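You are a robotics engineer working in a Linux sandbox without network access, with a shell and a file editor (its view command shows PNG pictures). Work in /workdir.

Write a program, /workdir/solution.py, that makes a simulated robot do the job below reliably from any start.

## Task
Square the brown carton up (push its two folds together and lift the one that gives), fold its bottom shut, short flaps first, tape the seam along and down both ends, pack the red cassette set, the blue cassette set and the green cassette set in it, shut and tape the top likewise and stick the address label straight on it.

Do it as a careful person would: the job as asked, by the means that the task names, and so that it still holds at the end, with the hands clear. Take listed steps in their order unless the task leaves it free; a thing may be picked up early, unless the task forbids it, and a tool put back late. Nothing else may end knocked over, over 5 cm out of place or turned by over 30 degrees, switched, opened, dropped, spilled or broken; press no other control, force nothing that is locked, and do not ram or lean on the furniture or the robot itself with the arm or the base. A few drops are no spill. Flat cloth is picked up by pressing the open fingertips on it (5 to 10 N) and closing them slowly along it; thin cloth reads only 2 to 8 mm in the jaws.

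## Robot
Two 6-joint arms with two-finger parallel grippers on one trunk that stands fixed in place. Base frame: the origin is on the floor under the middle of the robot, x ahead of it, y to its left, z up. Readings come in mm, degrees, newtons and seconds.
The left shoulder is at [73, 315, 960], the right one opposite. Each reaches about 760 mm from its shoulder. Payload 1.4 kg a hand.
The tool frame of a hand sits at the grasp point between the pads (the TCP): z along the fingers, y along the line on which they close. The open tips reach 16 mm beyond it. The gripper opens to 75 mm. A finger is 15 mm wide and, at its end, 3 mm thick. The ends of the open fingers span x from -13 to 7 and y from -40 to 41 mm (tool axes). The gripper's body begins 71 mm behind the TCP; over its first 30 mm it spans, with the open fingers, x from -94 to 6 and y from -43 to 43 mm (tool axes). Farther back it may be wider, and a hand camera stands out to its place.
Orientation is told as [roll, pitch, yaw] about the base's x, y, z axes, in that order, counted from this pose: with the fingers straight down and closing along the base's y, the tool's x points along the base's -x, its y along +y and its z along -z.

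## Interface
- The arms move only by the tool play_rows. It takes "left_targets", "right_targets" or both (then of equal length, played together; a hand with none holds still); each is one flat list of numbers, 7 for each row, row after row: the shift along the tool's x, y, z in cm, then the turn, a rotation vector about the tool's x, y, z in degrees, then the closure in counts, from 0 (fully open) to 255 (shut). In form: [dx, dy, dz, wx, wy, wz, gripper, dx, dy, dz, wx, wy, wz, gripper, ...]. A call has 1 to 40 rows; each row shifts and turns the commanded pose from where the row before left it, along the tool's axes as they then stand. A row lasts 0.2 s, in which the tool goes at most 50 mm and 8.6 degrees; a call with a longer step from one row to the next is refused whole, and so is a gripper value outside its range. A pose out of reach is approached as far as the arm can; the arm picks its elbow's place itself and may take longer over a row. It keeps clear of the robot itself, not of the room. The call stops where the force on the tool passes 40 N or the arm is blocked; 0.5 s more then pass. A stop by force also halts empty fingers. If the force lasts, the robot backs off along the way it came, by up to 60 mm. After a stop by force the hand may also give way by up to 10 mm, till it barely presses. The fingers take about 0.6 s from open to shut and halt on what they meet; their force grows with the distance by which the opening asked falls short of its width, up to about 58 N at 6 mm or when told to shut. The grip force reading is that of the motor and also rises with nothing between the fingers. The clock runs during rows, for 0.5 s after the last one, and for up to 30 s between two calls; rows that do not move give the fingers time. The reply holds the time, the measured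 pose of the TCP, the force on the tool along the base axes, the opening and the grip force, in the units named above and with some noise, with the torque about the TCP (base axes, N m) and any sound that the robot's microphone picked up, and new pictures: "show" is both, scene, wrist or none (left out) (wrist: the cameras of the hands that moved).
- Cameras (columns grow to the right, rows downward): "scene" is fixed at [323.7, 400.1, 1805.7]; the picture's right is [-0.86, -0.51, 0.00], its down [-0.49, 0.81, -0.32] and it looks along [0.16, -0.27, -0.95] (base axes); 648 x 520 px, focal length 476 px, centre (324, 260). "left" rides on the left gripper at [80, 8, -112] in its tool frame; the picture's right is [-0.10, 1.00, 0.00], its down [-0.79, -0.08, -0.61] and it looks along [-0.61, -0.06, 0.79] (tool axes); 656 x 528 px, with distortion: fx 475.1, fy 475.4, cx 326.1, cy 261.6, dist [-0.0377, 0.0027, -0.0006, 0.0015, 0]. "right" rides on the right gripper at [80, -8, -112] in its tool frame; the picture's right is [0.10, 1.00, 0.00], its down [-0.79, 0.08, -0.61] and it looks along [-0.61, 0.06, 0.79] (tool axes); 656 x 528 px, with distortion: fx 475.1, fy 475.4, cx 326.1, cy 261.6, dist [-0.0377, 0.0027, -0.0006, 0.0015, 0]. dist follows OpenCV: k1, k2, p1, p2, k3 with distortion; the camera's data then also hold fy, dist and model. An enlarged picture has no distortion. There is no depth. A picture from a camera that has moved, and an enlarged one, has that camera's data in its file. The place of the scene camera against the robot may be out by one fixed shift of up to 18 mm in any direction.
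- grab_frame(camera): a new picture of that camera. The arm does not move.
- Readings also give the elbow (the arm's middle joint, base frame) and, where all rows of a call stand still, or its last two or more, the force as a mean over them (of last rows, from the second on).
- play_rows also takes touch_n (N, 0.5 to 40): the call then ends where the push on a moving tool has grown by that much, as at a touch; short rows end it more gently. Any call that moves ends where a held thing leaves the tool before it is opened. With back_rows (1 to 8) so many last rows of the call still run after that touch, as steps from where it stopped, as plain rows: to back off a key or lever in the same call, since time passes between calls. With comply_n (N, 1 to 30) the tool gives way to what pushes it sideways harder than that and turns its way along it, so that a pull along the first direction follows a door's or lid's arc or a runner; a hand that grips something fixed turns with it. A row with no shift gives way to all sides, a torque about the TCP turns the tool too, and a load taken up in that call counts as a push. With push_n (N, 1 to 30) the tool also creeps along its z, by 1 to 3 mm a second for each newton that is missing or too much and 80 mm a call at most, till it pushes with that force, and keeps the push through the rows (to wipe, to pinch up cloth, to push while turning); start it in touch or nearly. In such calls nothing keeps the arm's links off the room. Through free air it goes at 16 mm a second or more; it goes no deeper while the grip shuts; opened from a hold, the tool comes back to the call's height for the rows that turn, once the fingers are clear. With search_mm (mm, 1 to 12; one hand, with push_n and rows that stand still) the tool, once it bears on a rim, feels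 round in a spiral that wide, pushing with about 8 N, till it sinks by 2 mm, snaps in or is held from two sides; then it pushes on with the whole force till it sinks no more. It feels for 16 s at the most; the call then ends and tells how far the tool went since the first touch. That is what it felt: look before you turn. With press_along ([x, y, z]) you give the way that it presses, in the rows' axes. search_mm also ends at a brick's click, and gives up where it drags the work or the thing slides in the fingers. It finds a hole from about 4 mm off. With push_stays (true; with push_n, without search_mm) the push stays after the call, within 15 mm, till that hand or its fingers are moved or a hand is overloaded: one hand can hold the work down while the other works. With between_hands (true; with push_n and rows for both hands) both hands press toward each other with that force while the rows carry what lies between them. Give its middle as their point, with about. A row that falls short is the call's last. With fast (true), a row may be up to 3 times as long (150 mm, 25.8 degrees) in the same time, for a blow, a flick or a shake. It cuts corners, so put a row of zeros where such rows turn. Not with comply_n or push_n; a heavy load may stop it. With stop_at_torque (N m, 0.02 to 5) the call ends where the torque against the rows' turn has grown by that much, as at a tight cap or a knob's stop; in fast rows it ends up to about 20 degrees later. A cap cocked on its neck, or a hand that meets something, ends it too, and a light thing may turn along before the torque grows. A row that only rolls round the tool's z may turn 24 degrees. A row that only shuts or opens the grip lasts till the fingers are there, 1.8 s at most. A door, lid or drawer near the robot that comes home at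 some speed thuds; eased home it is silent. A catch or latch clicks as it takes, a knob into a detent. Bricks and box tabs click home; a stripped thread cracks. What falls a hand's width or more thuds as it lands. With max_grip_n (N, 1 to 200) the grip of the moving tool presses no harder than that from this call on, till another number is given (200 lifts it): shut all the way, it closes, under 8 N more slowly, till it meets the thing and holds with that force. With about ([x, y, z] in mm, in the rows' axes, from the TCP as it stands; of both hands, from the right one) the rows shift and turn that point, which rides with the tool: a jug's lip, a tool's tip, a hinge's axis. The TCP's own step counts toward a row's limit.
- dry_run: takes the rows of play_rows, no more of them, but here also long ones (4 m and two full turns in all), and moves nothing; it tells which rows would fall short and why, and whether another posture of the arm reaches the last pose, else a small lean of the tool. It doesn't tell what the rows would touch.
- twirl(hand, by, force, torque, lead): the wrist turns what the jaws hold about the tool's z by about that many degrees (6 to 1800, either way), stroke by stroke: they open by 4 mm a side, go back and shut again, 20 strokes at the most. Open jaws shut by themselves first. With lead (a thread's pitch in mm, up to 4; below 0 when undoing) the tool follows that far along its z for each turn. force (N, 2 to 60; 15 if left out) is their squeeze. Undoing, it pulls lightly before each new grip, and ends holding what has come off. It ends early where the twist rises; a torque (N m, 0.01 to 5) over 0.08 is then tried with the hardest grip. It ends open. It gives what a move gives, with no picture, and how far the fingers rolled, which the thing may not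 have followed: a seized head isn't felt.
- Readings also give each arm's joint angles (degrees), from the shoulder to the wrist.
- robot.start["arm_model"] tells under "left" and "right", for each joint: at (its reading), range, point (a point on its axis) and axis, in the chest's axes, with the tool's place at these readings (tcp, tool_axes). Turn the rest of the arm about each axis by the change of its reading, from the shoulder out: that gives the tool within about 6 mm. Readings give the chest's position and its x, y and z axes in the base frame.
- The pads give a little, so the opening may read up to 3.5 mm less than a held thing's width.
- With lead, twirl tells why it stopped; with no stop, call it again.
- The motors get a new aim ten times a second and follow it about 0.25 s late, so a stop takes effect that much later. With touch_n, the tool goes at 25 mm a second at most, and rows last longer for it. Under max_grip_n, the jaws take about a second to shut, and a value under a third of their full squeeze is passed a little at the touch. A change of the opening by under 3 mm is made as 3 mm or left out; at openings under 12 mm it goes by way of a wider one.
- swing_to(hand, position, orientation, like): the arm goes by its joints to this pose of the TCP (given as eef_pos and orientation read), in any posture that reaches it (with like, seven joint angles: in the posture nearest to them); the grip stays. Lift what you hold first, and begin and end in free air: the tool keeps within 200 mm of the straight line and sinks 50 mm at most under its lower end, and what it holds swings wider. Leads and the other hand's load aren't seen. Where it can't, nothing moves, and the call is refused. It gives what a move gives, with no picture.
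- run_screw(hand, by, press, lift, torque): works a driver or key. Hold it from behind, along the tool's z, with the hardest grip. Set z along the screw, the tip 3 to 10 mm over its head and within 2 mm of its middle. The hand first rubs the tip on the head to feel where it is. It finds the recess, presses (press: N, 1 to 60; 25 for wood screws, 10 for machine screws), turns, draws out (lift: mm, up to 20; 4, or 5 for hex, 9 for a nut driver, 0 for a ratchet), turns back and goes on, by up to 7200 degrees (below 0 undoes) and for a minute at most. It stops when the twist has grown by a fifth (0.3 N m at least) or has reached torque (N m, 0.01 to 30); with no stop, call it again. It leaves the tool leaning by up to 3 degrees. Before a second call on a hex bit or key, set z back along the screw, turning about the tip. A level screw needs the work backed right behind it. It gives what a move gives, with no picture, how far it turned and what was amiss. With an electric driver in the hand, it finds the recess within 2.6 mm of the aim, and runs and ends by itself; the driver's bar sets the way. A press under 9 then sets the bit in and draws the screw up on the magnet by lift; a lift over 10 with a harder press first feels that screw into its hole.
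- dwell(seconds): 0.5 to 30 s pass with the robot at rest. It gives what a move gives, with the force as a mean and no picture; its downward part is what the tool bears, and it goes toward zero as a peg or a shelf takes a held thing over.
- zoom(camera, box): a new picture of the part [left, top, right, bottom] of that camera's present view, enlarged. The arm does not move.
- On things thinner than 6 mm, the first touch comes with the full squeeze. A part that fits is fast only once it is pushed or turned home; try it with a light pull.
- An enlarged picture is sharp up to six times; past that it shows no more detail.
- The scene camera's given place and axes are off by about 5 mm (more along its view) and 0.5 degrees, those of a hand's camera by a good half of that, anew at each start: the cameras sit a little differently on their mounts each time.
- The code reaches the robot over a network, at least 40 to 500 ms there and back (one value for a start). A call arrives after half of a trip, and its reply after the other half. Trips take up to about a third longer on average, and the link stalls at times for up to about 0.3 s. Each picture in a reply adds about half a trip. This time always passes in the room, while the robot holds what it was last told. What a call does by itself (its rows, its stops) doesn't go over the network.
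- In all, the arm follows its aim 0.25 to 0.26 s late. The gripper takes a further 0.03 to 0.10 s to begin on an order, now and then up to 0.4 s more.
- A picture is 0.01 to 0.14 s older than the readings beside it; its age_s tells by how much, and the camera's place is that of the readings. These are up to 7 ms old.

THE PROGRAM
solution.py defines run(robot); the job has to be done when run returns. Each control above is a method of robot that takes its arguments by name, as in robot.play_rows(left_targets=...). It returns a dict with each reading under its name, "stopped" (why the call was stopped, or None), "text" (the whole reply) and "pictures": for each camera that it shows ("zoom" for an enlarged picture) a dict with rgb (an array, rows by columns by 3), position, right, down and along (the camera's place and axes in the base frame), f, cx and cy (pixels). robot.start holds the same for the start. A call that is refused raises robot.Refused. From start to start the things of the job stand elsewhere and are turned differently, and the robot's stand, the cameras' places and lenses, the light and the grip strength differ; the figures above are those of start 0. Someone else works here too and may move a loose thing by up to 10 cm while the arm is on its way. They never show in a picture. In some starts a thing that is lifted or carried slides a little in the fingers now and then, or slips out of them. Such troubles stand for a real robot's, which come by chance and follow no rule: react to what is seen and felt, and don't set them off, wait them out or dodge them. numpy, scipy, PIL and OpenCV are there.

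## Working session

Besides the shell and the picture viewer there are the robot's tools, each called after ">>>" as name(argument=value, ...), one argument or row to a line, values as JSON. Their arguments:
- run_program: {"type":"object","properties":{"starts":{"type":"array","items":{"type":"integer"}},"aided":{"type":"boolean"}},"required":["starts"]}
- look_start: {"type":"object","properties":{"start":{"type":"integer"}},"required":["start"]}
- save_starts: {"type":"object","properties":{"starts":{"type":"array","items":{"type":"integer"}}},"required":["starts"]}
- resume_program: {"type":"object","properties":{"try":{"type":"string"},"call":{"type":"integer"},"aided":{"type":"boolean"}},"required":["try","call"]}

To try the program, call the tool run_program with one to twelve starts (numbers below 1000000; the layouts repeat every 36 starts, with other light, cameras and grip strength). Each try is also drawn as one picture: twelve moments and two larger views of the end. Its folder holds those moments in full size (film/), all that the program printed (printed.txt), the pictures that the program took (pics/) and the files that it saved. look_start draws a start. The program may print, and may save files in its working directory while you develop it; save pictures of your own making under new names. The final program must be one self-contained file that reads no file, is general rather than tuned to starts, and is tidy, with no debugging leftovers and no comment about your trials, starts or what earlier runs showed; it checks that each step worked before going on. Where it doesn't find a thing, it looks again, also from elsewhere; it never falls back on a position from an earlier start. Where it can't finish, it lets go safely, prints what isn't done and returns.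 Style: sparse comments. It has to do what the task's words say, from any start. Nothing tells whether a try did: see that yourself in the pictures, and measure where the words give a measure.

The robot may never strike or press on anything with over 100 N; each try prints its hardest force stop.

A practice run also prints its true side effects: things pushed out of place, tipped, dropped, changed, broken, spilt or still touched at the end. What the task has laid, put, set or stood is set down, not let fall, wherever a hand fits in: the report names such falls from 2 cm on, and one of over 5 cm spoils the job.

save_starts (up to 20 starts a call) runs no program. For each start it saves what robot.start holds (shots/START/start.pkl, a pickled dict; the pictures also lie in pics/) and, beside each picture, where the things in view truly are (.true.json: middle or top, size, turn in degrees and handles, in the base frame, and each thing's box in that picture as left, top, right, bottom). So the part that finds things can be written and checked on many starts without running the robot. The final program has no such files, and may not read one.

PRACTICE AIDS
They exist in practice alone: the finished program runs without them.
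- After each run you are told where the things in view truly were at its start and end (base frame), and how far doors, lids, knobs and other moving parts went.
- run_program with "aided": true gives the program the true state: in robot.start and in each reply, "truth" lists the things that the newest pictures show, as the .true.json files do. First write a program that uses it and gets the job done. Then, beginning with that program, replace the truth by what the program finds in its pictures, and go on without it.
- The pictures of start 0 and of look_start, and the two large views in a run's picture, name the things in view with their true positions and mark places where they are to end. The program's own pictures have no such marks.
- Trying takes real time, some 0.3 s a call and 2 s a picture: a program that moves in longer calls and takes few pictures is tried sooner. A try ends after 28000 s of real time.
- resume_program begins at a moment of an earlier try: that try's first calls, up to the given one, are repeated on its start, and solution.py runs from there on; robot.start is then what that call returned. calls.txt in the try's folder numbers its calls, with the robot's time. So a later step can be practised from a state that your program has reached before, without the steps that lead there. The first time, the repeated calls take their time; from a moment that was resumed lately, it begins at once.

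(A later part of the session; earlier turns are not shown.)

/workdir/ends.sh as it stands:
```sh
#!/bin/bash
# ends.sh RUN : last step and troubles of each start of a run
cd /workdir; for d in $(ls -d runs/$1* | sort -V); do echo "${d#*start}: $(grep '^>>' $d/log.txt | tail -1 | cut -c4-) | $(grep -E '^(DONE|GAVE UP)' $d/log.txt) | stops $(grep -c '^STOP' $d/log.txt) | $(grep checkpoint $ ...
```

>>> run_program(
  starts=[172,173,174,177],
  aided=true,
)

```text
start 172: the program ran to its end; ended at 2371 s after 1254 calls; force stops 1, the hardest at 45 N; side effects: none; picture: runs/098_start172/film.png
truly, at the start (base frame, mm): brown carton middle [326.0, 65.0, 742.0], turned -73.0 degrees; cassette set middle [435.0, 303.0, 776.0], turned 23.0 degrees; brown carton inside top [285.0, 53.0, 813.0], turned -73.0 degrees; cassette set middle [272.0, 329.0, 776.0], turned 89.0 degrees; cassette set middle [454.0, 444.0, 776.0], turned -175.0 degrees; address label middle [285.0, -341.0, 815.0], turned -76.0 degrees; brown carton back bottom flap middle [285.0, -93.0, 751.0], turned to 0.0 degrees (shut 90.0, open 0.0); brown carton front bottom flap middle [245.0, 41.0, 742.0], turned to 0.0 degrees (shut 90.0, open 0.0); brown carton left bottom flap middle [240.0, 71.0, 748.0], turned to 0.0 degrees (shut 90.0, open 0.0); brown carton back wall middle [365.0, -69.0, 751.0], turned to 178.0 degrees (shut 90.0, open 0.0); brown carton left wall middle [317.0, 94.0, 748.0], turned to 2.0 degrees (shut 90.0, open 0.0); brown carton back top flap middle [446.0, -45.0, 751.0], turned to 0.0 degrees (shut 90.0, open 0.0); brown carton front top flap middle [406.0, 89.0, 742.0], turned to 0.0 degrees (shut 90.0, open 0.0); brown carton left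 top flap middle [394.0, 117.0, 748.0], turned to 0.0 degrees (shut 90.0, open 0.0); label feeder middle [311.0, -335.0, 777.0], turned -76.0 degrees; leaflet middle [691.0, 40.0, 873.0], turned -91.0 degrees
truly, at the end (base frame, mm): brown carton middle [403.0, -70.0, 790.0], turned 129.0 degrees; address label middle [285.0, -341.0, 815.0], turned -76.0 degrees; label feeder middle [311.0, -335.0, 777.0], turned -76.0 degrees; red tape gun middle [514.0, -329.0, 769.0], turned -114.0 degrees
truly, parts that move: brown carton back bottom flap turns from 90 (shut) to 0 (open) degrees: 0 at the start, -17.7 to 90.3 on the way, 90 at the end; brown carton front bottom flap turns from 90 (shut) to 0 (open) degrees: 0 at the start, -1.8 to 90.4 on the way, 90 at the end; brown carton left bottom flap turns from 90 (shut) to 0 (open) degrees: 0 at the start, -1.5 to 100.5 on the way, 89.7 at the end; brown carton back wall turns from 90 (shut) to 0 (open) degrees: 178 at the start, 60.5 to 178 on the way, 91 at the end; brown carton left wall turns from 90 (shut) to 0 (open) degrees: 2 at the start, 2 to 119.5 on the way, 89 at the end; brown carton back top flap turns from 90 (shut) to 0 (open) degrees: 0 at the start, -2.5 to 90.3 on the way, 90.3 at the end; brown carton front top flap turns from 90 (shut) to 0 (open) degrees: 0 at the start, -1.5 to 90.4 on the way, 90.3 at the end; brown carton left top flap turns from 90 (shut) to 0 (open) degrees: 0 at the start, -1.4 to 96.1 on the way, 90 at the end

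start 173: the program ran to its end; ended at 1877 s after 967 calls; force stops 0; side effects: none; picture: runs/098_start173/film.png
truly, at the start (base frame, mm): brown carton middle [427.0, 121.0, 742.0], turned -98.0 degrees; cassette set middle [362.0, 287.0, 776.0], turned 1.0 degrees; brown carton inside top [386.0, 126.0, 813.0], turned -98.0 degrees; cassette set middle [529.0, 328.0, 776.0], turned 172.0 degrees; cassette set middle [355.0, 428.0, 776.0], turned 33.0 degrees; address label middle [295.0, -292.0, 815.0], turned -102.0 degrees; label feeder middle [320.0, -297.0, 777.0], turned -102.0 degrees; brown carton left bottom flap middle [352.0, 161.0, 748.0], turned to 0.0 degrees (shut 90.0, open 0.0); brown carton front bottom flap middle [344.0, 132.0, 742.0], turned to 0.0 degrees (shut 90.0, open 0.0); brown carton left wall middle [431.0, 150.0, 748.0], turned to 2.0 degrees (shut 90.0, open 0.0); red tape gun middle [533.0, -402.0, 769.0], turned -64.0 degrees; brown carton left top flap middle [511.0, 140.0, 748.0], turned to 0.0 degrees (shut 90.0, open 0.0); brown carton front top flap middle [510.0, 109.0, 742.0], turned to 0.0 degrees (shut 90.0, open 0.0); brown carton back bottom flap middle [325.0, -6.0, 751.0], turned to 0.0 degrees (shut 90.0, open 0.0); brown carton right wall middle [404.0, -48.0, 744.0], turned to 2.0 degrees (shut 90.0, open 0.0); brown carton back wall middle [408.0, -18.0, 751.0], turned to 178.0 degrees (shut 90.0, open 0.0)
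truly, at the end (base frame, mm): brown carton middle [502.0, -68.0, 790.0], turned -59.0 degrees; address label middle [295.0, -292.0, 815.0], turned -102.0 degrees; label feeder middle [320.0, -297.0, 777.0], turned -102.0 degrees; red tape gun middle [555.0, -399.0, 769.0], turned -60.0 degrees
truly, parts that move: brown carton left bottom flap turns from 90 (shut) to 0 (open) degrees: 0 at the start, -0.1 to 98.9 on the way, 89.7 at the end; brown carton front bottom flap turns from 90 (shut) to 0 (open) degrees: 0 at the start, -0.4 to 90.3 on the way, 90 at the end; brown carton left wall turns from 90 (shut) to 0 (open) degrees: 2 at the start, 2 to 119.1 on the way, 88.2 at the end; brown carton left top flap turns from 90 (shut) to 0 (open) degrees: 0 at the start, -3 to 100.8 on the way, 90 at the end; brown carton front top flap turns from 90 (shut) to 0 (open) degrees: 0 at the start, -0.7 to 90.3 on the way, 90.3 at the end; brown carton back bottom flap turns from 90 (shut) to 0 (open) degrees: 0 at the start, -15.2 to 90.4 on the way, 90 at the end; brown carton right wall turns from 90 (shut) to 0 (open) degrees: 2 at the start, 2 to 119.1 on the way, 88.2 at the end; brown carton back wall turns from 90 (shut) to 0 (open) degrees: 178 at the start, 60.9 to 178 on the way, 91.8 at the end

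start 174: the program ran to its end; ended at 1447 s after 759 calls; force stops 1, the hardest at 40 N; side effects: none; picture: runs/098_start174/film.png
truly, at the start (base frame, mm): brown carton middle [391.0, 55.0, 742.0], turned -97.0 degrees; cassette set middle [516.0, 342.0, 776.0], turned -129.0 degrees; brown carton inside top [350.0, 60.0, 814.0], turned -97.0 degrees; cassette set middle [327.0, 272.0, 776.0], turned -54.0 degrees; cassette set middle [277.0, 486.0, 776.0], turned -122.0 degrees; address label middle [278.0, -269.0, 815.0], turned -93.0 degrees; brown carton back bottom flap middle [292.0, -74.0, 750.0], turned to 0.0 degrees (shut 90.0, open 0.0); brown carton back wall middle [375.0, -84.0, 750.0], turned to 178.0 degrees (shut 90.0, open 0.0); brown carton front bottom flap middle [308.0, 65.0, 742.0], turned to 0.0 degrees (shut 90.0, open 0.0); brown carton left bottom flap middle [316.0, 95.0, 748.0], turned to 0.0 degrees (shut 90.0, open 0.0); brown carton left wall middle [395.0, 85.0, 748.0], turned to 2.0 degrees (shut 90.0, open 0.0); brown carton back top flap middle [458.0, -94.0, 750.0], turned to 0.0 degrees (shut 90.0, open 0.0); label feeder middle [304.0, -271.0, 777.0], turned -93.0 degrees; brown carton front top flap middle [475.0, 45.0, 742.0], turned to 0.0 degrees (shut 90.0, open 0.0); brown carton left top flap middle [474.0, 76.0, 748.0], turned to 0.0 degrees (shut 90.0, open 0.0); red tape gun middle [484.0, -347.0, 769.0], turned -100.0 degrees
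truly, at the end (base frame, mm): brown carton middle [398.0, -71.0, 790.0], turned 128.0 degrees; address label middle [434.0, -37.0, 840.0], turned -142.0 degrees; brown carton right top flap middle [413.0, 29.0, 834.0], turned to 89.9 degrees (shut 90.0, open 0.0); brown carton front top flap middle [426.0, -48.0, 838.0], turned to 90.2 degrees (shut 90.0, open 0.0); brown carton back top flap middle [479.0, 0.0, 838.0], turned to 90.2 degrees (shut 90.0, open 0.0); brown carton right wall middle [390.0, 56.0, 790.0], turned to 87.7 degrees (shut 90.0, open 0.0); brown carton left top flap middle [493.0, -77.0, 834.0], turned to 89.9 degrees (shut 90.0, open 0.0); brown carton back wall middle [507.0, 23.0, 790.0], turned to 92.3 degrees (shut 90.0, open 0.0); brown carton left wall middle [516.0, -104.0, 790.0], turned to 87.7 degrees (shut 90.0, open 0.0); label feeder middle [304.0, -271.0, 777.0], turned -93.0 degrees; red tape gun middle [480.0, -339.0, 769.0], turned -97.0 degrees; leaflet middle [711.0, 21.0, 873.0], turned -90.0 degrees
truly, parts that move: brown carton back bottom flap turns from 90 (shut) to 0 (open) degrees: 0 at the start, -15.4 to 90.3 on the way, 90 at the end; brown carton back wall turns from 90 (shut) to 0 (open) degrees: 178 at the start, 90.2 to 178 on the way, 92.3 at the end; brown carton front bottom flap turns from 90 (shut) to 0 (open) degrees: 0 at the start, -1.1 to 90.4 on the way, 90 at the end; brown carton left bottom flap turns from 90 (shut) to 0 (open) degrees: 0 at the start, -1.5 to 106.8 on the way, 89.7 at the end; brown carton left wall turns from 90 (shut) to 0 (open) degrees: 2 at the start, 2 to 89.8 on the way, 87.7 at the end; brown carton back top flap turns from 90 (shut) to 0 (open) degrees: 0 at the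 start, -1.4 to 90.3 on the way, 90.2 at the end; brown carton front top flap turns from 90 (shut) to 0 (open) degrees: 0 at the start, -0.3 to 90.4 on the way, 90.2 at the end; brown carton left top flap turns from 90 (shut) to 0 (open) degrees: 0 at the start, 0 to 96.7 on the way, 89.9 at the end

start 177: the program ran to its end; ended at 1697 s after 795 calls; force stops 0; side effects: none; picture: runs/098_start177/film.png
truly, at the start (base frame, mm): brown carton middle [455.0, 147.0, 742.0], turned -128.0 degrees; cassette set middle [263.0, 234.0, 776.0], turned -149.0 degrees; brown carton inside top [421.0, 173.0, 813.0], turned -128.0 degrees; cassette set middle [279.0, 441.0, 776.0], turned 160.0 degrees; cassette set middle [465.0, 360.0, 776.0], turned 47.0 degrees; address label middle [252.0, -204.0, 815.0], turned -83.0 degrees; brown carton right bottom flap middle [288.0, 61.0, 744.0], turned to -0.0 degrees (shut 90.0, open 0.0); brown carton right wall middle [351.0, 12.0, 744.0], turned to 2.0 degrees (shut 90.0, open 0.0); brown carton back bottom flap middle [303.0, 87.0, 751.0], turned to 0.0 degrees (shut 90.0, open 0.0); brown carton back wall middle [369.0, 36.0, 751.0], turned to 178.0 degrees (shut 90.0, open 0.0); brown carton right top flap middle [414.0, -36.0, 744.0], turned to -0.0 degrees (shut 90.0, open 0.0); brown carton left bottom flap middle [410.0, 220.0, 748.0], turned to 0.0 degrees (shut 90.0, open 0.0); brown carton back top flap middle [436.0, -15.0, 751.0], turned to 0.0 degrees (shut 90.0, open 0.0); label feeder middle [278.0, -201.0, 777.0], turned -83.0 degrees; brown carton front bottom flap middle [388.0, 198.0, 742.0], turned to 0.0 degrees (shut 90.0, open 0.0); brown carton left wall middle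 [473.0, 171.0, 748.0], turned to 2.0 degrees (shut 90.0, open 0.0)
truly, at the end (base frame, mm): brown carton middle [473.0, 76.0, 790.0], turned 5.0 degrees; address label middle [482.0, -22.0, 840.0], turned -86.0 degrees; brown carton left top flap middle [414.0, -1.0, 834.0], turned to 89.9 degrees (shut 90.0, open 0.0); brown carton front top flap middle [476.0, 41.0, 838.0], turned to 90.2 degrees (shut 90.0, open 0.0); brown carton back top flap middle [483.0, -31.0, 838.0], turned to 90.2 degrees (shut 90.0, open 0.0); brown carton right top flap middle [546.0, 10.0, 834.0], turned to 89.9 degrees (shut 90.0, open 0.0); brown carton left wall middle [378.0, -4.0, 790.0], turned to 89.5 degrees (shut 90.0, open 0.0); brown carton back wall middle [486.0, -67.0, 790.0], turned to 90.5 degrees (shut 90.0, open 0.0); brown carton left bottom flap middle [414.0, -1.0, 745.0], turned to 89.7 degrees (shut 90.0, open 0.0); brown carton right wall middle [581.0, 13.0, 790.0], turned to 89.5 degrees (shut 90.0, open 0.0); label feeder middle [293.0, -199.0, 777.0], turned -81.0 degrees; red tape gun middle [539.0, -320.0, 769.0], turned -83.0 degrees
truly, parts that move: brown carton right bottom flap turns from 90 (shut) to 0 (open) degrees: -0 at the start, -0 to 97.3 on the way, 89.7 at the end; brown carton right wall turns from 90 (shut) to 0 (open) degrees: 2 at the start, 2 to 119.9 on the way, 89.5 at the end; brown carton back bottom flap turns from 90 (shut) to 0 (open) degrees: 0 at the start, -14.8 to 90.3 on the way, 90 at the end; brown carton back wall turns from 90 (shut) to 0 (open) degrees: 178 at the start, 60.1 to 178 on the way, 90.5 at the end; brown carton right top flap turns from 90 (shut) to 0 (open) degrees: -0 at the start, -0.1 to 95.2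 on the way, 89.9 at the end; brown carton left bottom flap turns from 90 (shut) to 0 (open) degrees: 0 at the start, 0 to 97.6 on the way, 89.7 at the end; brown carton back top flap turns from 90 (shut) to 0 (open) degrees: 0 at the start, -0.4 to 90.3 on the way, 90.2 at the end; brown carton front bottom flap turns from 90 (shut) to 0 (open) degrees: 0 at the start, -0.3 to 90 on the way, 90 at the end
```

```bash
cd /workdir && ./ends.sh 098; echo; awk '/^>> 12/{f=1} f' runs/098_start172/log.txt | cut -c1-260 | head -60
```

```text
172: 12 tape the top | GAVE UP the seam does not get taped | stops 24 | call 575 t 1051.4 cpu 159.6
      [12] TROUBLE Trouble('the seam does not get taped') tape
      [12] TROUBLE Trouble('the seam does not get taped') tape
      [12] TROUBLE Trouble('the seam does not get taped') tape
173: 12 tape the top | GAVE UP the right arm cannot get to its place | stops 14 | call 586 t 1108.7 cpu 141.9
      [12] TROUBLE Trouble('the seam does not get taped') tape
      [12] TROUBLE NoWay('the right arm cannot get to its place') tape take_gun reach travel travel_path
      [12] TROUBLE NoWay('the right arm cannot get to its place') tape take_gun reach travel travel_path
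174: 14 lay the gun back | DONE | stops 4 | call 759 t 1446.3 cpu 191.3
177: 14 lay the gun back | DONE | stops 0 | call 795 t 1695.2 cpu 149.5

>> 12 tape the top
gun [ 487.  -339.3  -80.6] [ 487.7 -336.3  -80. ]
gun reach 0.0 8.0
gun lifted 21.8
hold 8.0 [[-0.77 -0.   -0.64] [-0.    1.   -0.  ] [ 0.64 -0.   -0.77]]
moved? [-0.8 -0.3 -2.1 -0.6] 82.0 890
  #593 held (l (-25 10 -20) (-4 5 17) 48.2) (r (-1 0 -1) (0 0 -4) 21.8)
tips [-27.6   8.4  48.4]
seam -0.5 -2.0 0.4
roller -5.0 0.5
  #596 (130 -50 80 0 0) roller (130 5 -50) F [-0. -0. -3.] [-5.  0. 16.] 21.8
      slip [ 0. -5.  0.] miss [ 0.35 -0.17  0.34] ()
   call 597 heard: rip
  #597 (116 -50 80 -5 0) roller (109 6 -53) F [ 4. -0. -6.] [-5.  1. 17.] 21.8
      slip [ 0. -5.  0.] miss [ 6.6 -0.7  2.9] (rip)
  #598 (116 -50 80 -5 0) roller (109 6 -53) F [ 5.  2. -4.] [-5.  0. 16.] 21.8
      slip [ 6.6 -5.   0. ] miss [ 0.2 -1.1  2.7] ()
   call 599 heard: rip
  #599 (116 -4 80 -5 1.3) roller (100 16 3) F [ 2. -0. -3.] [-5.  1. 17.] 21.8
      slip [ 6.6 -5.   0. ] miss [  9.6 -11.4  -6.5] (rip)
  #600 (98 19 75 0 0) roller (88 6 16) F [ 0.  2. -3.] [-5.  2. 16.] 21.8
      slip [ 6.6 -5.   0. ] miss [ 3.5 -1.3  2.6] ()
   call 601 heard: rip
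  #601 (98 12 75 0 -6) roller (87 -4 3) F [-1. -1.  1.] [-3.  2. 16.] 21.8
      slip [ 6.6 -5.   0. ] miss [4.3 9.3 8.7] (rip)
  #602 (98 12 75 0 -6) roller (88 4 2) F [ 0. -1.  4.] [-4.  2. 14.] 21.8
      slip [ 6.6 -5.   8.7] miss [3.4 0.8 0.9] ()
   call 603 heard: rip
  #603 (72 12 72 -1.5 -6) roller (59 9 3) F [-0. -1.  1.] [-3.  2. 15.] 21.8
      slip [ 6.6 -5.   8.7] miss [ 6.  -4.2  0.2] (rip)
press -2.4 [-27.3  64.3  62.3] [[ 0.54 -0.54  0.64] [-0.71 -0.71 -0.  ] [ 0.45 -0.45 -0.77]]
  #608 pressed (l (-1 12 -27) (-1 2 14) 0.0) (r (-15 -6 -29) (0 0 3) 21.8)
   call 609 heard: rip, rip, rip, rip, rip
  #609 (-70 12 38 -1.5 -6) roller (-80 14 6) F [ 2. -1.  3.] [-1.  1. 14.] 21.8
      slip [ 6.6 -5.   8.7] miss [ 3.5 -8.9 -2.8] (rip rip rip rip rip)
   call 610 heard: rip
  #610 (-93.5 12 35 -1.5 -6) roller (-120 15 -12) F [ 1. -1. -4.] [-2.  0. 13.] 21.8
      slip [ 6.6 -5.   6. ] miss [20.3 -9.9 17.8] (rip)
REACH , approached as far as the arm can: row 8 (row 8: the arm would meet the other arm; short by 6.0 mm and 0.0 degrees) right joints allow a turn about the tool's 
STOP 1126.7 out of reach
REACH , approached as far as the arm can: row 1 (row 1: the arm would meet the other arm; short by 36.0 mm and 1.0 degrees) right joints allow a turn about the tool's
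STOP 1127.5 out of reach
strip False
   call 616 heard: snap
resync right [-0.6  1.8  0.5 -1.  -1.9 -1. ]
  lift -0.8 (91.7)
  seen [446.3 -22.8 790. ] -51.4 91.5 [90. 90. 90. 90.] | W 89.0 Fb:90 Lb:90 Bt:90 Ft:90 Lt:90 Rt:90 ([456.5 -22.5 790. ]) ((129.0 90))
gun [ 487.  -339.3  -80.6] [ 479.2 -343.7  -82.4]
gun reach 0.0 8.0
gun lifted 21.8
hold 8.0 [[-0.77 -0.   -0.64] [-0.    1.   -0.  ] [ 0.64 -0.   -0.77]]
moved? [-1.   0.4 -0.9 -0.6] 85.9 710
  #646 held (l (-8 2 -16) (-9 8 27) 49.1) (r (-1 -1 0) (0 -1 -4) 21.8)
tips [-44.2   0.   44.1]
seam 7.0 19.5 0.0
roller 4.5 0.4
  #649 (130 -50 80 0 0) roller (127 -4 -49) F [ 0.  0. -3.] [-11.  -2.  27.] 21.8
      slip [0.  4.5 0. ] miss [ 2.5 -0.9 -0.5] ()
   call 650 heard: rip
  #650 (116 -50 80 -5 0) roller (110 -4 -52) F [ 4. -1. -5.] [-11.  -2.  27.] 21.8
```

```bash
cd /workdir && awk '/^>> 12/{f=1} f' runs/098_start173/log.txt | grep -v "slip \[" | cut -c1-260 | head -70
```

```text
>> 12 tape the top
gun [ 536.1 -401.1  -62.1] [ 535.4 -398.2  -60.2]
gun reach 0.0 -1.1
REACH , approached as far as the arm can: row 2 (row 2: joint 6 at its end (1 is at the shoulder); short by 8.0 mm and 1.0 degrees) right joints allow a turn about th
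STOP 1116.9 out of reach
gun lifted 21.8
hold 8.0 [[-0.77  0.   -0.64] [ 0.    1.    0.  ] [ 0.64  0.   -0.77]]
moved? [-1.6  0.6  1.3 -0.1] 98.4 1230
  #604 held (l (-26 14 -24) (-3 7 18) 48.8) (r (1 0 -1) (-1 0 -4) 21.8)
tips [-25.1   9.5  50.7]
seam -1.0 -3.5 0.1
roller -5.0 0.5
  #607 (130 -50 80 0 0) roller (130 6 -47) F [ 1.  0. -4.] [-7.  0. 19.] 21.8
   call 608 heard: rip
  #608 (116 -50 80 -5 0) roller (111 4 -51) F [ 5.  1. -5.] [-6.  1. 20.] 21.8
  #609 (116 -50 80 -5 0) roller (110 4 -51) F [ 6.  2. -4.] [-7.  1. 20.] 21.8
   call 610 heard: rip
  #610 (116 -4 80 -5 1.3) roller (100 15 3) F [ 3. -0. -2.] [-5.  2. 19.] 21.8
  #611 (98 19 75 0 0) roller (91 6 20) F [ 1.  1. -5.] [-5.  2. 19.] 21.8
   call 612 heard: rip
  #612 (98 12 75 0 -6) roller (87 -5 4) F [0. 0. 1.] [-6.  3. 18.] 21.8
  #613 (98 12 75 0 -6) roller (90 4 2) F [-0. -1.  3.] [-5.  2. 18.] 21.8
   call 614 heard: rip
  #614 (72 12 72 -1.5 -6) roller (62 10 3) F [2. 1. 4.] [-5.  2. 19.] 21.8
press 1.1 [-27.3  64.3  62.3] [[ 0.54 -0.54  0.64] [-0.71 -0.71 -0.  ] [ 0.45 -0.45 -0.77]]
  #619 pressed (l (-1 16 -31) (-2 1 14) 0.0) (r (-19 -4 -29) (1 0 2) 21.8)
   call 620 heard: rip, snap
  #620 (-70 12 38 -1.5 -6) roller (-72 21 8) F [ 1. -1.  4.] [-2. -1. 14.] 21.8
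  #621 (-100.7 12 35 -1.5 -6) roller (-104 20 7) F [3. 0. 3.] [-1. -1. 13.] 21.8
  #622 (-105.7 12 35 -1.5 -6) roller (-105 17 7) F [ 6. -2.  1.] [-1. -3. 11.] 21.8
  #623 (-110.7 12 35 -1.5 -6) roller (-106 15 7) F [10. -3.  1.] [-0. -4. 10.] 21.8
REACH , approached as far as the arm can: row 8 (row 8: the arm would meet the other arm; short by 4.0 mm and 0.0 degrees) right joints allow a turn about the tool's 
STOP 1189.3 out of reach
REACH , approached as far as the arm can: row 1 (row 1: the arm would meet the other arm; short by 41.0 mm and 1.0 degrees) right joints allow a turn about the tool's
STOP 1190.2 out of reach
strip False
  lift 1.4 (89.4 85.4)
  seen [ 440.7 -107.8  790. ] -58.9 92.0 [90. 90. 90. 90.] | W 88.1 Bb:90 Lb:90 Bt:90 Ft:90 Lt:90 Rt:90 ([ 441.  -106.5  790. ]) ((-59.0 90))
gun [ 536.1 -401.1  -62.1] [ 530.4 -398.   -62.7]
gun reach 0.0 2.1
gun lifted 21.8
hold 8.0 [[-0.77  0.   -0.64] [ 0.    1.    0.  ] [ 0.64  0.   -0.77]]
moved? [-0.1  0.1  1.1  0.1] 88.7 970
  #659 held (l (-9 8 -20) (-6 7 25) 49.2) (r (0 0 0) (-1 0 -4) 21.8)
tips [-39.5  -1.   46.4]
seam 0.5 0.0 0.2
roller -2.5 0.4
  #662 (130 -50 80 0 0) roller (128 1 -51) F [ 1.  0. -4.] [-10.  -2.  25.] 21.8
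   call 663 heard: rip
  #663 (116 -50 80 -5 0) roller (111 3 -54) F [ 5.  0. -4.] [-11.  -2.  26.] 21.8
  #664 (116 -50 80 -5 0) roller (111 4 -53) F [ 6.  2. -4.] [-10.  -3.  26.] 21.8
   call 665 heard: rip, rip
  #665 (116 -4 80 -5 1.3) roller (105 12 -1) F [ 2.  1. -3.] [-11.  -2.  25.] 21.8
  #666 (98 19 75 0 0) roller (91 5 16) F [ 2.  1. -4.] [-10.  -3.  26.] 21.8
  #667 (98 12 75 0 -6) roller (87 -7 2) F [-1. -0.  1.] [-10.  -2.  26.] 21.8
  #668 (98 12 75 0 -6) roller (91 4 2) F [ 0. -1.  4.] [-10.  -2.  26.] 21.8
   call 669 heard: rip
  #669 (72 12 72 -1.5 -6) roller (64 7 2) F [2. 1. 3.] [-10.  -2.  25.] 21.8
press 2.2 [-29.3  66.3  59.2] [[ 0.41 -0.41  0.82] [-0.71 -0.71 -0.  ] [ 0.58 -0.58 -0.57]]
  #674 pressed (l (0 12 -39) (0 3 16) 0.0) (r (-17 -3 -29) (1 0 3) 21.8)
   call 675 heard: rip, rip, rip, rip
  #675 (-70 12 38 -1.5 -6) roller (-72 10 7) F [ 2. -1.  3.] [-2. -1. 15.] 21.8
   call 676 heard: rip
  #676 (-99.9 12 35 -1.5 -6) roller (-120 14 -10) F [ 1. -2. -5.] [-2. -2. 16.] 21.8
REACH , approached as far as the arm can: row 9 (row 9: the arm would meet the other arm; short by 5.0 mm and 0.0 degrees) right joints allow a turn about the tool's 
STOP 1300.6 out of reach
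REACH , approached as far as the arm can: row 1 (row 1: the arm would meet the other arm; short by 25.0 mm and 2.0 degrees) right joints allow a turn about the tool's
STOP 1301.5 out of reach
strip False
   call 682 heard: snap
```

```bash
cd /workdir && for d in runs/08[45]_* runs/09[358]_*; do awk -v n=${d#runs/} '/^>>/{s=$2} /^spot/{sp=$0} /^  seen/{se=$2" "$3" "$4" "$5" "$6} /^press /{p=$2" "$3" "$4; m=0} /would meet/{m=1} /^strip/{ if (p!="" && (m || p+0<5)) print n, s, "press", p, (m?"MEET":"ok"), $2, "| seen", se, "|", sp; p=""}' $d/log.txt; done | cut -c1-170 | head -50; grep -n "def bring_box" -B2 -A32 src/turn.py
```

```text
084_start130 7 press 9.1 [-31.4 63.6 MEET False | seen [487.9 -30. 859. ] -39.8 | spot 8 [485. -30. -40.]
085_start137 7 press 7.6 [-27.3 64.3 MEET False | seen [444.7 -67.2 859. ] -49.4 | spot 8 [440. -70. -50.]
085_start137 7 press 8.2 [-27.3 64.3 MEET False | seen [443.5 -67.4 859. ] -49.0 | spot 8 [440. -70. -50.]
085_start137 7 press 9.1 [-31.4 63.6 MEET False | seen [451.2 -69.2 859. ] -46.9 | spot 8 [440. -70. -50.]
085_start137 7 press 9.1 [-31.4 63.6 MEET False | seen [453.1 -70.1 859. ] -46.0 | spot 8 [440. -70. -50.]
085_start137 11 press 8.3 [-29.3 66.3 MEET False | seen [ 444.4 -108.2 790. ] | spot 6.2 [ 440. -110.  -55.]
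093_start153 7 press 7.9 [-31.4 63.6 MEET True | seen [455.2 -4.5 859. ] -39.0 | spot 8 [455. -10. -40.]
093_start153 11 press 4.5 [-29.3 66.3 MEET True | seen [496. 16.3 790. ] -42.7 | spot 8 [500.  10. -40.]
095_start157 12 press 9.3 [-25.1 65.9 MEET True | seen [486.2 -44.3 790. ] -41.6 | spot 8 [485. -50. -40.]
095_start163 12 press 8.5 [-29.3 66.3 MEET True | seen [484.8 -25.7 790. ] -42.2 | spot 8 [485. -30. -40.]
098_start172 12 press -2.4 [-27.3 64.3 MEET False | seen [446.5 -23. 790. ] -51.6 | spot 3.4 [440. -30. -50.]
098_start172 12 press -2.4 [-27.3 64.3 MEET False | seen [446.3 -22.8 790. ] -51.4 | spot 3.4 [440. -30. -50.]
098_start172 12 press -2.3 [-27.3 64.3 MEET False | seen [446.9 -22.7 790. ] -51.4 | spot 3.4 [440. -30. -50.]
098_start172 12 press -2.3 [-27.3 64.3 MEET False | seen [446.9 -23.2 790. ] -51.5 | spot 3.4 [440. -30. -50.]
098_start172 12 press -2.1 [-27.3 64.3 MEET False | seen [446.5 -23.3 790. ] -51.3 | spot 3.4 [440. -30. -50.]
098_start172 12 press -2.2 [-27.3 64.3 MEET False | seen [446.9 -23.3 790. ] -51.5 | spot 3.4 [440. -30. -50.]
098_start172 12 press -2.0 [-27.3 64.3 MEET False | seen [446.7 -23.9 790. ] -51.5 | spot 3.4 [440. -30. -50.]
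098_start172 12 press -2.0 [-27.3 64.3 MEET False | seen [447.2 -23.6 790. ] -51.5 | spot 3.4 [440. -30. -50.]
098_start172 12 press -2.0 [-27.3 64.3 MEET False | seen [447.2 -23.5 790. ] -51.4 | spot 3.4 [440. -30. -50.]
098_start172 12 press -1.9 [-27.3 64.3 MEET False | seen [447.8 -23.2 790. ] -51.4 | spot 3.4 [440. -30. -50.]
098_start172 12 press -1.7 [-27.3 64.3 MEET False | seen [447.8 -24.5 790. ] -51.5 | spot 3.4 [440. -30. -50.]
098_start173 7 press 7.7 [-27.3 64.3 MEET True | seen [443. -71.5 859. ] -48.4 | spot 8 [440. -70. -50.]
098_start173 12 press 1.1 [-27.3 64.3 MEET False | seen [ 441.4 -107.7 790. ] | spot 8 [ 440. -110.  -55.]
098_start173 12 press 2.2 [-29.3 66.3 MEET False | seen [ 440.7 -107.8 790. ] | spot 8 [ 440. -110.  -55.]
098_start173 12 press 1.4 [-27.3 64.3 MEET False | seen [ 441. -107.8 790. ] | spot 8 [ 440. -110.  -55.]
098_start173 12 press 1.5 [-27.3 64.3 MEET False | seen [ 440.7 -108. 790. ] | spot 8 [ 440. -110.  -55.]
098_start173 12 press 1.1 [-27.3 64.3 MEET False | seen [ 441.7 -108. 790. ] | spot 8 [ 440. -110.  -55.]
098_start173 12 press 0.8 [-27.3 64.3 MEET False | seen [ 441.9 -108.8 790. ] | spot 8 [ 440. -110.  -55.]
098_start174 12 press -3.5 [-27.3 64.3 MEET False | seen [439.4 -26.1 790. ] -51.7 | spot 3.2 [440. -30. -50.]
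098_start174 12 press -1.8 [-29.3 66.3 MEET True | seen [438.6 -25.5 790. ] -51.5 | spot 3.2 [440. -30. -50.]
74-
75-
76:def bring_box(b, spot, enough=lambda box: False):
77-    """Moves the standing carton to the spot, or only till it stands well enough."""
78-    for _ in range(5):
79-        if at_spot(b.box, spot) or enough(b.box):
80-            return
81-        hop(b, place_of(spot))
82-
83-
84-def best_carry(b, goals, pitch, suits=lambda box: 9):
85-    """The plan to the first of the goals that the arms manage well and that suits what follows, else the best."""
86-    blocks = b.blocks('carton')
87-
88-    def room(plan):
89-        yaw = place_of(plan[3])[2]
90-        rim = outline(Block((*plan[3].middle[:2], TABLE + 30), yaw, np.abs(rot(Z, -yaw) @ plan[3].axes) @ (LENGTH, WIDTH, DEPTH)))
91-        return min(plan[0], inside(b.table, rim).min() + 35, gap(rim, blocks[1:]) - 30)
92-
93-    plans = (carrying_plan(b.a, b.box, goal, pitch, blocks, lifted) for lifted in (True, False)[:1 if pitch else 2] for goal in goals)
94-    plan, score = first_good(plans, (room, lambda plan: suits(plan[3])), 3)
95-    note('best', score)
96-    return plan
97-
98-
99-def near(place):
100-    return np.add(place, sorted(itertools.product((0, -15, 15, 30), (0, -25, 25), (0, -7, 7)), key=lambda d: norm(d * vec(1, 0.7, 3))))
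101-
102-
103-def upside_down(x, y, yaw):
104-    """The carton on its open top flaps, with the top as the end being worked on."""
105-    return Carton((x, y, TABLE + 119), rot(Z, yaw) * (-1, 1, -1), under=[90] * 4)
106-
107-
108-def quarter_turns(b, start, place):
```

```bash
cd /workdir && awk '/^>> 11/{f=1} /^>> 12/{f=0} f' runs/098_start172/log.txt | cut -c1-200 | head -30; echo; awk '/^>> 11/{f=1} /^>> 12/{f=0} f' runs/098_start173/log.txt | cut -c1-200 | head -30; sed -n 1,148p src/tape.py
```

```text
>> 11 fold the top shut
spot 3.4 [440. -30. -50.]
square 10.6 91.0 46.0 (left right) [440. -30. -50.]
moved? [ 1.2 -1.2 -2.  -0. ] 75.8 1530
  #531 pinched (l (-1 -1 -1) (-2 0 0) 2.9) (r (-1 -1 1) (-1 0 1) 2.9)
  #532 sheared (l (-4 -5 -1) (-2 1 -2) 2.9) (r (-6 -2 1) (1 1 -2) 2.9)
  lift -0.1 (94.0)
  seen [445.5 -24.5 790. ] -49.1 91.5 [-1.3  1.1  0.8 -3. ] | W 89.0 Bb:90 Fb:90 Ft:-2 Lt:-1 Rt:1 ([455. -24. 790.]) ((131.0 90))
straddle 8.3 [[-0.59 -0.   -0.81] [-0.    1.   -0.  ] [ 0.81 -0.   -0.59]]
moved? [ 2.3  0.1 -1.7 -0. ] 86.3 1390
right [  5.  -27.3  40.5] left [-60.9   3.3  43. ]
right [  2.3 -26.9  40.7] left [-61.    3.3  43. ]
right [  0.7 -26.9  40.1] left [-61.5   3.1  42.3]
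  #551 straddled (l (-10 6 -14) (1 -1 4) 74.8) (r (-8 6 -2) (1 -1 3) 74.9)
first 4.2 [-89.8  71.4  94. ] [[-0.34  0.01 -0.94] [-0.    1.    0.01] [ 0.94  0.   -0.34]] 75.0 dip -12.0
  #561 first (l (-6 0 -15) (0 -1 0) 4.3) (r (-2 2 3) (1 1 0) 74.9)
second 9.0 [-58.2 -97.2 102.6] [[-0.5  -0.75 -0.43] [-0.87  0.43  0.25] [-0.    0.5  -0.87]]
  #563 second (l (-7 -2 -10) (2 -2 0) 3.6) (r (-8 -8 -7) (-1 -1 5) 0.0)
  lift 0.8 (93.5)
  seen [446.5 -23.  790. ] -51.6 91.3 [85.6 91.3 36.3 55. ] | W 89.0 Fb:90 Lb:90 Bt:36 Ft:47 Lt:87 Rt:86 ([456.5 -22.5 790. ]) ((129.0 90))
== checkpoint 11 call 575 t 1051.4 cpu 159.6

>> 11 fold the top shut
spot 8 [ 440. -110.  -55.]
square 10.6 92.4 46.0 (left right) [ 440. -110.  -55.]
resync right [ 0.2 -0.6  2.1 -1.8  0.8  0.2]
moved? [ 0.3 -0.5 -1.7  1.1] 73.3 1160
  #543 pinched (l (-1 -1 0) (0 -2 1) 2.6) (r (2 -1 3) (-2 0 0) 2.6)
  #544 sheared (l (-2 0 0) (-3 1 1) 2.6) (r (-2 -2 2) (1 1 -1) 2.6)
  lift -2.0 (92.1)
  seen [ 441.7 -109.8  790. ] -54.8 91.8 [-0.4 -1.8 -0.6 -2.6] | W 88.1 Bb:90 Lb:90 Bt:-2 Lt:-2 ([ 440.5 -108.5  790. ]) ((-54.0 90))
straddle 9.2 [[-0.59  0.   -0.81] [ 0.    1.    0.  ] [ 0.81 -0.   -0.59]]
moved? [-0.21  0.02 -0.94  0.64] 95.3 1480
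right [  4.8 -28.7  38.2] left [-58.3   3.7  41.9]
right [  0.4 -28.5  38.6] left [-58.3   3.7  41.9]
  #562 straddled (l (-12 10 -15) (1 -1 5) 74.9) (r (-4 4 0) (2 0 2) 74.9)
first 5.2 [-84.2  72.6 104. ] [[-0.24 -0.01 -0.97] [ 0.    1.   -0.01] [ 0.97 -0.   -0.24]] 75.0 dip -12.0
  #572 first (l (-7 3 -18) (2 -2 0) 4.0) (r (0 0 2) (0 -1 0) 74.9)
second 9.0 [-57.8 -96.8 102.7] [[-0.5  -0.75 -0.43] [-0.87  0.43  0.25] [ 0.    0.5  -0.87]]
  #574 second (l (-9 0 -12) (3 -2 0) 3.3) (r (-3 -7 -5) (-1 0 6) 0.0)
  lift -0.7 (90.3)
  seen [ 441.4 -107.7  790. ] -58.9 92.2 [84.2 95.2 35.9 49.2] | W 88.1 Bb:90 Lb:90 Bt:47 Ft:36 Lt:88 Rt:88 ([ 441.  -106.5  790. ]) ((-59.0 90))
== checkpoint 11 call 586 t 1108.7 cpu 141.9
ROLLER = vec(141, -51.5, 0)
GUN_BALLS = np.array([(0, 0, z, 13) for z in (-16, 0, 16)] + [(x, 31.5, 0, 15) for x in (-175, -225, -255, -282)]
                     + [(-106 + 28 * cos(t), 60 + 28 * sin(t), 0, 30) for t in range(0, 360, 45)]
                     + [(-25, 20, 0, 28), (-50, 30, 0, 28), (-145, 70, -20, 12)])
# The tool's pose in the gun's frame, which has its origin in the roller, x toward the nose and y toward the roll.
GUN_GRIP = vec(-178, 31.5, 0), frame(vec(sin(18), 0, -cos(18)), -Y)
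GUN_WEIGHT, GUN_MIDDLE = 4.5, vec(-120, 38, -3)
# The roller's way: along the carton, over its top, the handle's tilt, and the push along the carton and up.
DOWN_FAR = [(135, 35, 80, 0, 0), (130, -50, 80, 0, 0)]
UP_FAR = [(116, -50, 80, -5, 0), (116, -36, 80, -5, 1.3), (116, -20, 80, -5, 1.3), (116, -4, 80, -5, 1.3)]
OVER_FAR = [(120, -2, 80, 0, 0), (118, 19, 78, 0, 0), (98, 19, 75, 0, 0), (98, 12, 75, 0, -6), (72, 12, 72, -1.5, -6)]
ALONG = [(x, 12, tilt, -1.5, -6) for x, tilt in ((50, 62), (20, 55), (-10, 50), (-40, 45), (-70, 38), (-97, 35))]
OVER_NEAR = [(-104, 16, 35, 0, 0), (-128, 15, 35, 0, 0), (-128, -17, 32, 0, 0)]
DOWN_NEAR = [(-116, -17, 32, 5, 0), (-116, -32, 32, 5, -1.3), (-116, -46, 32, 5, -1.3)]
CUT = [(-122, -46, 32, 0, 0), (-124, -46, 50, 0, 0), (-140, -25, 50, 0, 0), (-140, 90, 55, 0, 0)]


def gun_pose(box, along, height, tilt):
    """The gun upright over the seam with its handle raised by tilt."""
    length = box.axes[:, 0]
    return box.at(along, 0, DEPTH / 2 + 1.5 + height), np.column_stack([length, Z, np.cross(length, Z)]) @ rot(Z, -tilt)


def gun_grip(slant):
    """The grip with the fingers turned toward the handle's end by slant."""
    return GUN_GRIP[0], GUN_GRIP[1] @ rot(Y, -slant)


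def gun_load(slant=0):
    p, R = gun_grip(slant)
    return np.column_stack([(GUN_BALLS[:, :3] - p) @ R, GUN_BALLS[:, 3]])


def gun_way(box, way):
    return map(np.array, zip(*(holding(gun_pose(box, *k[:3]), GUN_GRIP) for k in way)))


def taping_plan(a, box, blocks):
    ps, Rs = gun_way(box, DOWN_FAR + OVER_FAR[3:] + ALONG[1::2] + OVER_NEAR[2:] + DOWN_NEAR[2:] + CUT[1:])
    return a.score('right', ps[None], Rs[None], 22, blocks, [box.body(False)], False, gun_load())


def gun_on_table(pose):
    return vec(*pose[:2], TABLE + 29) + rot(Z, pose[2]) @ ROLLER, rot(Z, pose[2])


def gun_again(b, views):
    """Where the gun lies now, first sought where it lay."""
    others = b.solids('gun')
    pose = best_fit(lambda k: gun_parts(*k)[:1], [b.gun], (4, 4, 2), views, 'red', [*others, gun_parts(*b.gun)[1]], 4, least=0.6)
    return find_gun(views, others) if pose is None else pose


def gun_reach(b, pose, blocks=(), slant=0):
    """The hand's pose at the lying gun. Far out the fingers lean, and the gun rolls into line with them as it rises.

    Also returns how far the handle has to rise for that, and a score."""
    (p, R), leans = holding(gun_on_table(pose), gun_grip(slant)), np.arange(0, 45, 4)
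    ps, Rs = p + np.outer(sin(leans), Z * 6), rot(heading(pose[2]), leans) @ R
    around = [*b.blocks('gun', 'carton', *ORDER), *blocks]
    score = np.minimum(b.a.score('right', ps[:, None] + np.outer((0, 75), Z), repeated(Rs, 2), 52, around, other=False), 8) - leans / 8
    best = np.argmax(score)
    return ps[best], Rs[best], 38 * sin(leans[best]), score[best]


def gun_hindrance(b, box):
    return gun_reach(b, b.gun)[3] - gun_reach(b, b.gun, [box.body()])[3]


def take_gun(b, slant=0):
    """Lifts the gun by its handle."""
    a, b.slant = b.a, slant
    for _ in range(5):
        old, (p, R, *_) = b.gun, gun_reach(b, b.gun, carton_parts(b.box), slant)
        a.closure['right'] = counts(52)
        a.reach('right', p + Z * 75, R, parts(b))
        pose = gun_again(b, [b.e.hand('right'), b.e.scene(p, 450)])
        note('gun', old, pose)
        b.set_gun(b.search('tape gun', lambda views: gun_again(b, views), p, ['right']) if pose is None else pose)
        if pose is None or norm(b.gun - old) > 12:
            continue
        p, R, rise, score = gun_reach(b, b.gun, carton_parts(b.box), slant)
        note('gun reach', rise, score)
        a.move('right', p + Z * 45, R)
        a.move('right', p, speed=12)
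        a.settle('right', p, np.zeros(3), 1.5)
        if 17 < a.grip('right', 0, max_grip_n=12) < 27 + rise:
            a.play({'right': [(p + Z * rise * share, R) for share in (0.3, 0.6, 1, 1)]}, max_grip_n=200)
            a.hold('right', gun_load(slant), GUN_WEIGHT, (GUN_MIDDLE - GUN_GRIP[0]) @ gun_grip(slant)[1])
            del b.things['gun'], b.things['gun handle']
            if b.gun_left is not None and norm((b.gun - b.gun_left)[:2]) > 25 and not slant:
                b.gun_home = b.gun
            b.gun_left = None
            a.play({'right': glide(a.aim['right'], (p + Z * 35, R), 8) + glide((p + Z * 35, R), (p + Z * 70, R), 15)})
            note('gun lifted', a.opening('right'))
            return
        a.grip('right', 52)
        a.move('right', p + Z * 75, R)
    raise Trouble('the tape gun could not be gripped')


def put_gun_back(b):
    """Lays the gun where it belongs; if that is far out, a little nearer."""
    b.gun = b.gun_home + unit((FOOT['right'] - b.gun_home) * (1, 1, 0)) * min(gun_reach(b, b.gun_home)[2], 14)
    a, (p, R, rise, _) = b.a, gun_reach(b, b.gun, carton_parts(b.box), b.slant)
    a.reach('right', p + Z * 60, R, parts(b))
    a.move('right', p + Z * (rise + 8), speed=12)
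    a.shift('right', -Z * 6, speed=3)
    a.hold('right', None)
    a.play({'right': [(p + Z * (rise - 1), R)] * 2 + [(p + Z * rise * share, R, counts(52 - 30 * share)) for share in np.linspace(0.9, 0, 8)]})
    a.shift('right', Z * 80)
    b.set_gun(b.gun)
    b.gun_left = b.gun


def lose_gun(b):
    """Finds the gun after it has slipped out of the fingers."""
    a = b.a
    a.hold('right', None)
    a.shift('right', Z * 60)
    lift_off(a, 'left', b.box)
    b.set_gun(b.search('tape gun', lambda views: gun_again(b, views), gun_on_table(b.gun)[0]))


def tidy_gun(b):
    """Lays the gun back in its place if it has slipped down elsewhere or lies out of the usual grip's reach."""
    for _ in range(3):
        astray = norm((b.gun - b.gun_home)[:2]) > 30 or abs(wrap(b.gun[2] - b.gun_home[2])) > 15
        if not astray or b.gun_left is not None and gun_reach(b, b.gun)[3] > -2:
            return
        reaches = lambda slant: min(gun_reach(b, pose, carton_parts(b.box), slant)[3] for pose in (b.gun, b.gun_home))
        slant, score = first_good((0, 20, 40), [reaches], 2)
        note('tidy', b.gun, b.gun_home, slant, score)
        if score < -5:
            return
        try:
            take_gun(b, slant)
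            put_gun_back(b)
        except Slipped:
            lose_gun(b)


class Roller:
    """Leads the gun's roller over the carton; slip is where it truly is less where it reads, in the carton's axes."""

    def __init__(self, b):
        self.b, self.slip, self.at = b, np.zeros(3), -GUN_GRIP[0] @ GUN_GRIP[1]
```

```bash
cd /workdir && cat an.py; grep -n "def arm_balls" -B22 -A22 src/space.py src/kin.py | cut -d- -f3- | cut -c1-190 | head -90; grep -n "def braced" -A12 src/*.py | cut -d- -f3- | head -16; grep -n "def borne" -A10 src/motion.py; sed -n 40,75p src/turn.py
```

```text
import pickle,numpy as np,itertools
src=open('/workdir/solution.py').read().replace("open('log.txt','w')","__import__('sys').stdout")
exec(compile(src,'/workdir/solution.py','exec'),globals())
class R0: start=pickle.load(open('/workdir/shots/13/start.pkl','rb'))
a=Arms(R0); B=[TABLE_TOP,easel((658,-1),-98,470),Block((325,-416,777),-71,(122,144,76)),Block((538,-452,769),-99,(307,125,58))]
def why(side,ps,Rs,blocks,width=10,load=None,touched=()):
    q,room=inverse(side,ps,Rs); b=arm_balls(side,q,width,load)
    for i in range(len(ps)):
        d=np.array([k.distance(b[i,:,:3])-b[i,:,3] for k in list(blocks)+ROBOT_BODY]); d[len(blocks):,:5]=99; k,j=np.unravel_index(d.argmin(),d.shape)
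        print('  ',side[0],i,ps[i].round().astype(int).tolist(),'q',q[i].round().astype(int).tolist(),'room',int(room[i]),'gap',int(d.min()),'block',k,'ball',j,'touched',int(gap(arm_balls(side,q[i],width,tips=False),touched)))
LAY=pickle.load(open('/workdir/layouts.pkl','rb'))
def bench(st):
    l=LAY[st]; b=object.__new__(Bench); b.a=Arms(R0); b.things={}; b.packed=[]; b.table=l['table']; b.things['leaflet']=easel(l['leaf'][:2],l['leaf'][2],470)
    b.set_gun(vec(*l['gun'])); b.set_box(lying(*l['flat'])); b.set_label(vec(*l['label'])); b.things.update({c:cassette(*p) for c,p in zip(ORDER,l['cas'])})
    for s in SIDES: b.a.aim[s]=forward(s,vec(-40,-5,88,75,90,0))[:2]
    b.spot=Carton((485,-50,859),-40); return b
I=lambda v:np.round(v).astype(int).tolist()
__all__=[k for k in globals() if not k.startswith('__')]
def load(run,ck):
    st=dec(pickle.load(open(f'/workdir/runs/{run}/ck_{ck}.pkl','rb'))); FOOT.update(st['FOOT']); ZERO.update(st['ZERO'])
    b=object.__new__(Bench); b.a=object.__new__(Arms); b.eased=False; vars(b).update(st['b']); vars(b.a).update(st['a']); b.a.reply=st['reply']; return b
__all__.append('load')
                         (-34, 5, -25, 6), (-3, 10, -50, 10), (-27, 10, -50, 10), (-52, 10, -50, 10),
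                         (-84, 10, -61, 10)], float)
FINGER_HULL = np.array([(6, 1.5, 14, 1), (-5, 1.5, 14, 1)] + [(x, y, -70, 1) for x in (6, -94) for y in (0, 22)], float)


class Block:
    """A box with its middle, its axes and its full size."""

    def __init__(self, middle, axes, size):
        self.middle, self.size = np.array(middle, float), np.array(size, float)
        self.axes = rot(Z, axes) if np.isscalar(axes) else axes

    def distance(self, points):
        d = np.abs((points - self.middle) @ self.axes) - self.size / 2
        return norm(np.maximum(d, 0)) + np.minimum(d.max(-1), 0)


def place_balls(balls, p, R):
    centres = p[..., None, :] + balls[:, :3] @ np.swapaxes(R, -1, -2)
    return np.concatenate([centres, np.broadcast_to(balls[:, 3:], centres.shape[:-1] + (1,))], -1)


src/space.py:32:def arm_balls(side, q, width, load=None, tips=True):
    """Balls round the arm in postures q; without tips the finger ends are left out."""
    p, R, links = forward(side, q)
    finger = FINGER_BALLS[0 if tips else 3:] + vec(0, width / 2, 0, 0)
    hand = [HAND_BALLS, finger, finger * vec(1, -1, 1, 1)] + ([] if load is None else [load])
    parts = [place_balls(b, *link) for b, link in zip(LINK_BALLS, links)]
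    return np.concatenate(parts + [place_balls(np.concatenate(hand), p, R)], -2)


def arm_solids(side, q, width, load=None):
    """Groups of balls whose hulls cover the arm, for what it hides from a camera."""
    p, R, links = forward(side, q)
    finger = FINGER_HULL + vec(0, width / 2, 0, 0)
    hand = [HAND_BALLS[:13], HAND_BALLS[13:16], HAND_BALLS[16:], finger, finger * vec(1, -1, 1, 1)] + ([] if load is None else [load])
    return [place_balls(b, *link) for b, link in zip(LINK_BALLS, links)] + [place_balls(b, p, R) for b in hand]


def upright(block):
    """The same block, told by its longer and its shorter level side and its height."""
    up = np.argmax(np.abs(block.axes[2]))
    order = sorted({0, 1, 2} - {up}, key=lambda axis: -block.size[axis]) + [up]
    return Block(block.middle, block.axes[:, order], block.size[order])

src/kin.py:155:def braced(side, p, R, force, at=TIP):
    """The pose to ask for so that the soft joints hold the tool at (p, R) while its point at pushes with force."""
    q = inverse(side, p, R)[0]
    return forward(side, q + yielding(side, q, force, at))[:2]
108:    def borne(self, side, p, R, *closure):
109-        """The pose to ask for so that the hand with its load comes to (p, R)."""
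110-        q = inverse(side, p, R)[0]
111-        sag = 0 if self.weight[side] is None else yielding(side, q, *self.weight[side])
112-        return *read_pose(side, q - droop(side, q, self.weight[side]) - ZERO[side] + sag + self.trim[side]), *closure
113-
114-    def rows(self, side, path):
115-        p0, R0 = self.command[side]
116-        rows = []
117-        for p, R, *closure in path:
118-            if closure:
    a, (score, plans, turns, end), start = b.a, plan, b.box
    if score < -1:
        raise Trouble('the carton cannot be reached from both sides')
    note('carry', score, start.middle, end.middle, [Rs[0][:, 2] for _, Rs in plans.values()])
    inward = {s: turns @ start.axes[:, 1] * SIGN[s] for s in SIDES}
    a.travel_both({s: (ps[0], Rs[0]) for s, (ps, Rs) in plans.items()}, PADDLES.values(), parts(b))
    if b.box_moved():
        b.see_box((12, 6, 0.5, 2))
        return
    free = {s: list(zip(*plan)) for s, plan in plans.items()}
    held = {s: [braced(s, *pose, n * squeeze) for pose, n in zip(free[s], inward[s])] for s in SIDES}
    span = lambda: norm(a.point('left') - a.point('right'))
    a.play({s: glide(*free[s][:2], steps=3) + glide(free[s][1], held[s][1], steps=5) for s in SIDES})
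    note('span', (a.point('left') - start.middle) @ start.axes, (a.point('right') - start.middle) @ start.axes)
    spy(b, 'squeezed')
    width, now = span(), 15
    if not a.play({s: path[2:16] for s, path in held.items()}) and span() > width - 5:
        note('span', width, span()); spy(b, 'half')
        a.play({s: path[16:-1] + [(path[-1][0] - Z * 3, path[-1][1]) for path in [path[:-1]] * 2] for s, path in held.items()})
        now = -2
    note('span', width, span()); spy(b, 'carried')
    a.play({s: glide(a.aim[s], free[s][now], steps=4) + glide(free[s][now], (free[s][now][0] - inward[s][now] * 23, free[s][now][1]), steps=3)
            for s in SIDES})
    b.set_box(end)
    b.see_box((10, 5, 0.5, 3), [start.but(middle=vec(*end.middle[:2], start.middle[2]))])


def place_of(box):
    return vec(*box.middle[:2], bearing(box.axes[:, 1]) - 90)


def hop(b, place):
    """Carries the standing carton to the place, or as far toward it as the hands manage in one go."""
    carry_box(b, best_carry(b, np.linspace(place, place_of(b.box), 6)[:5], 0))
```

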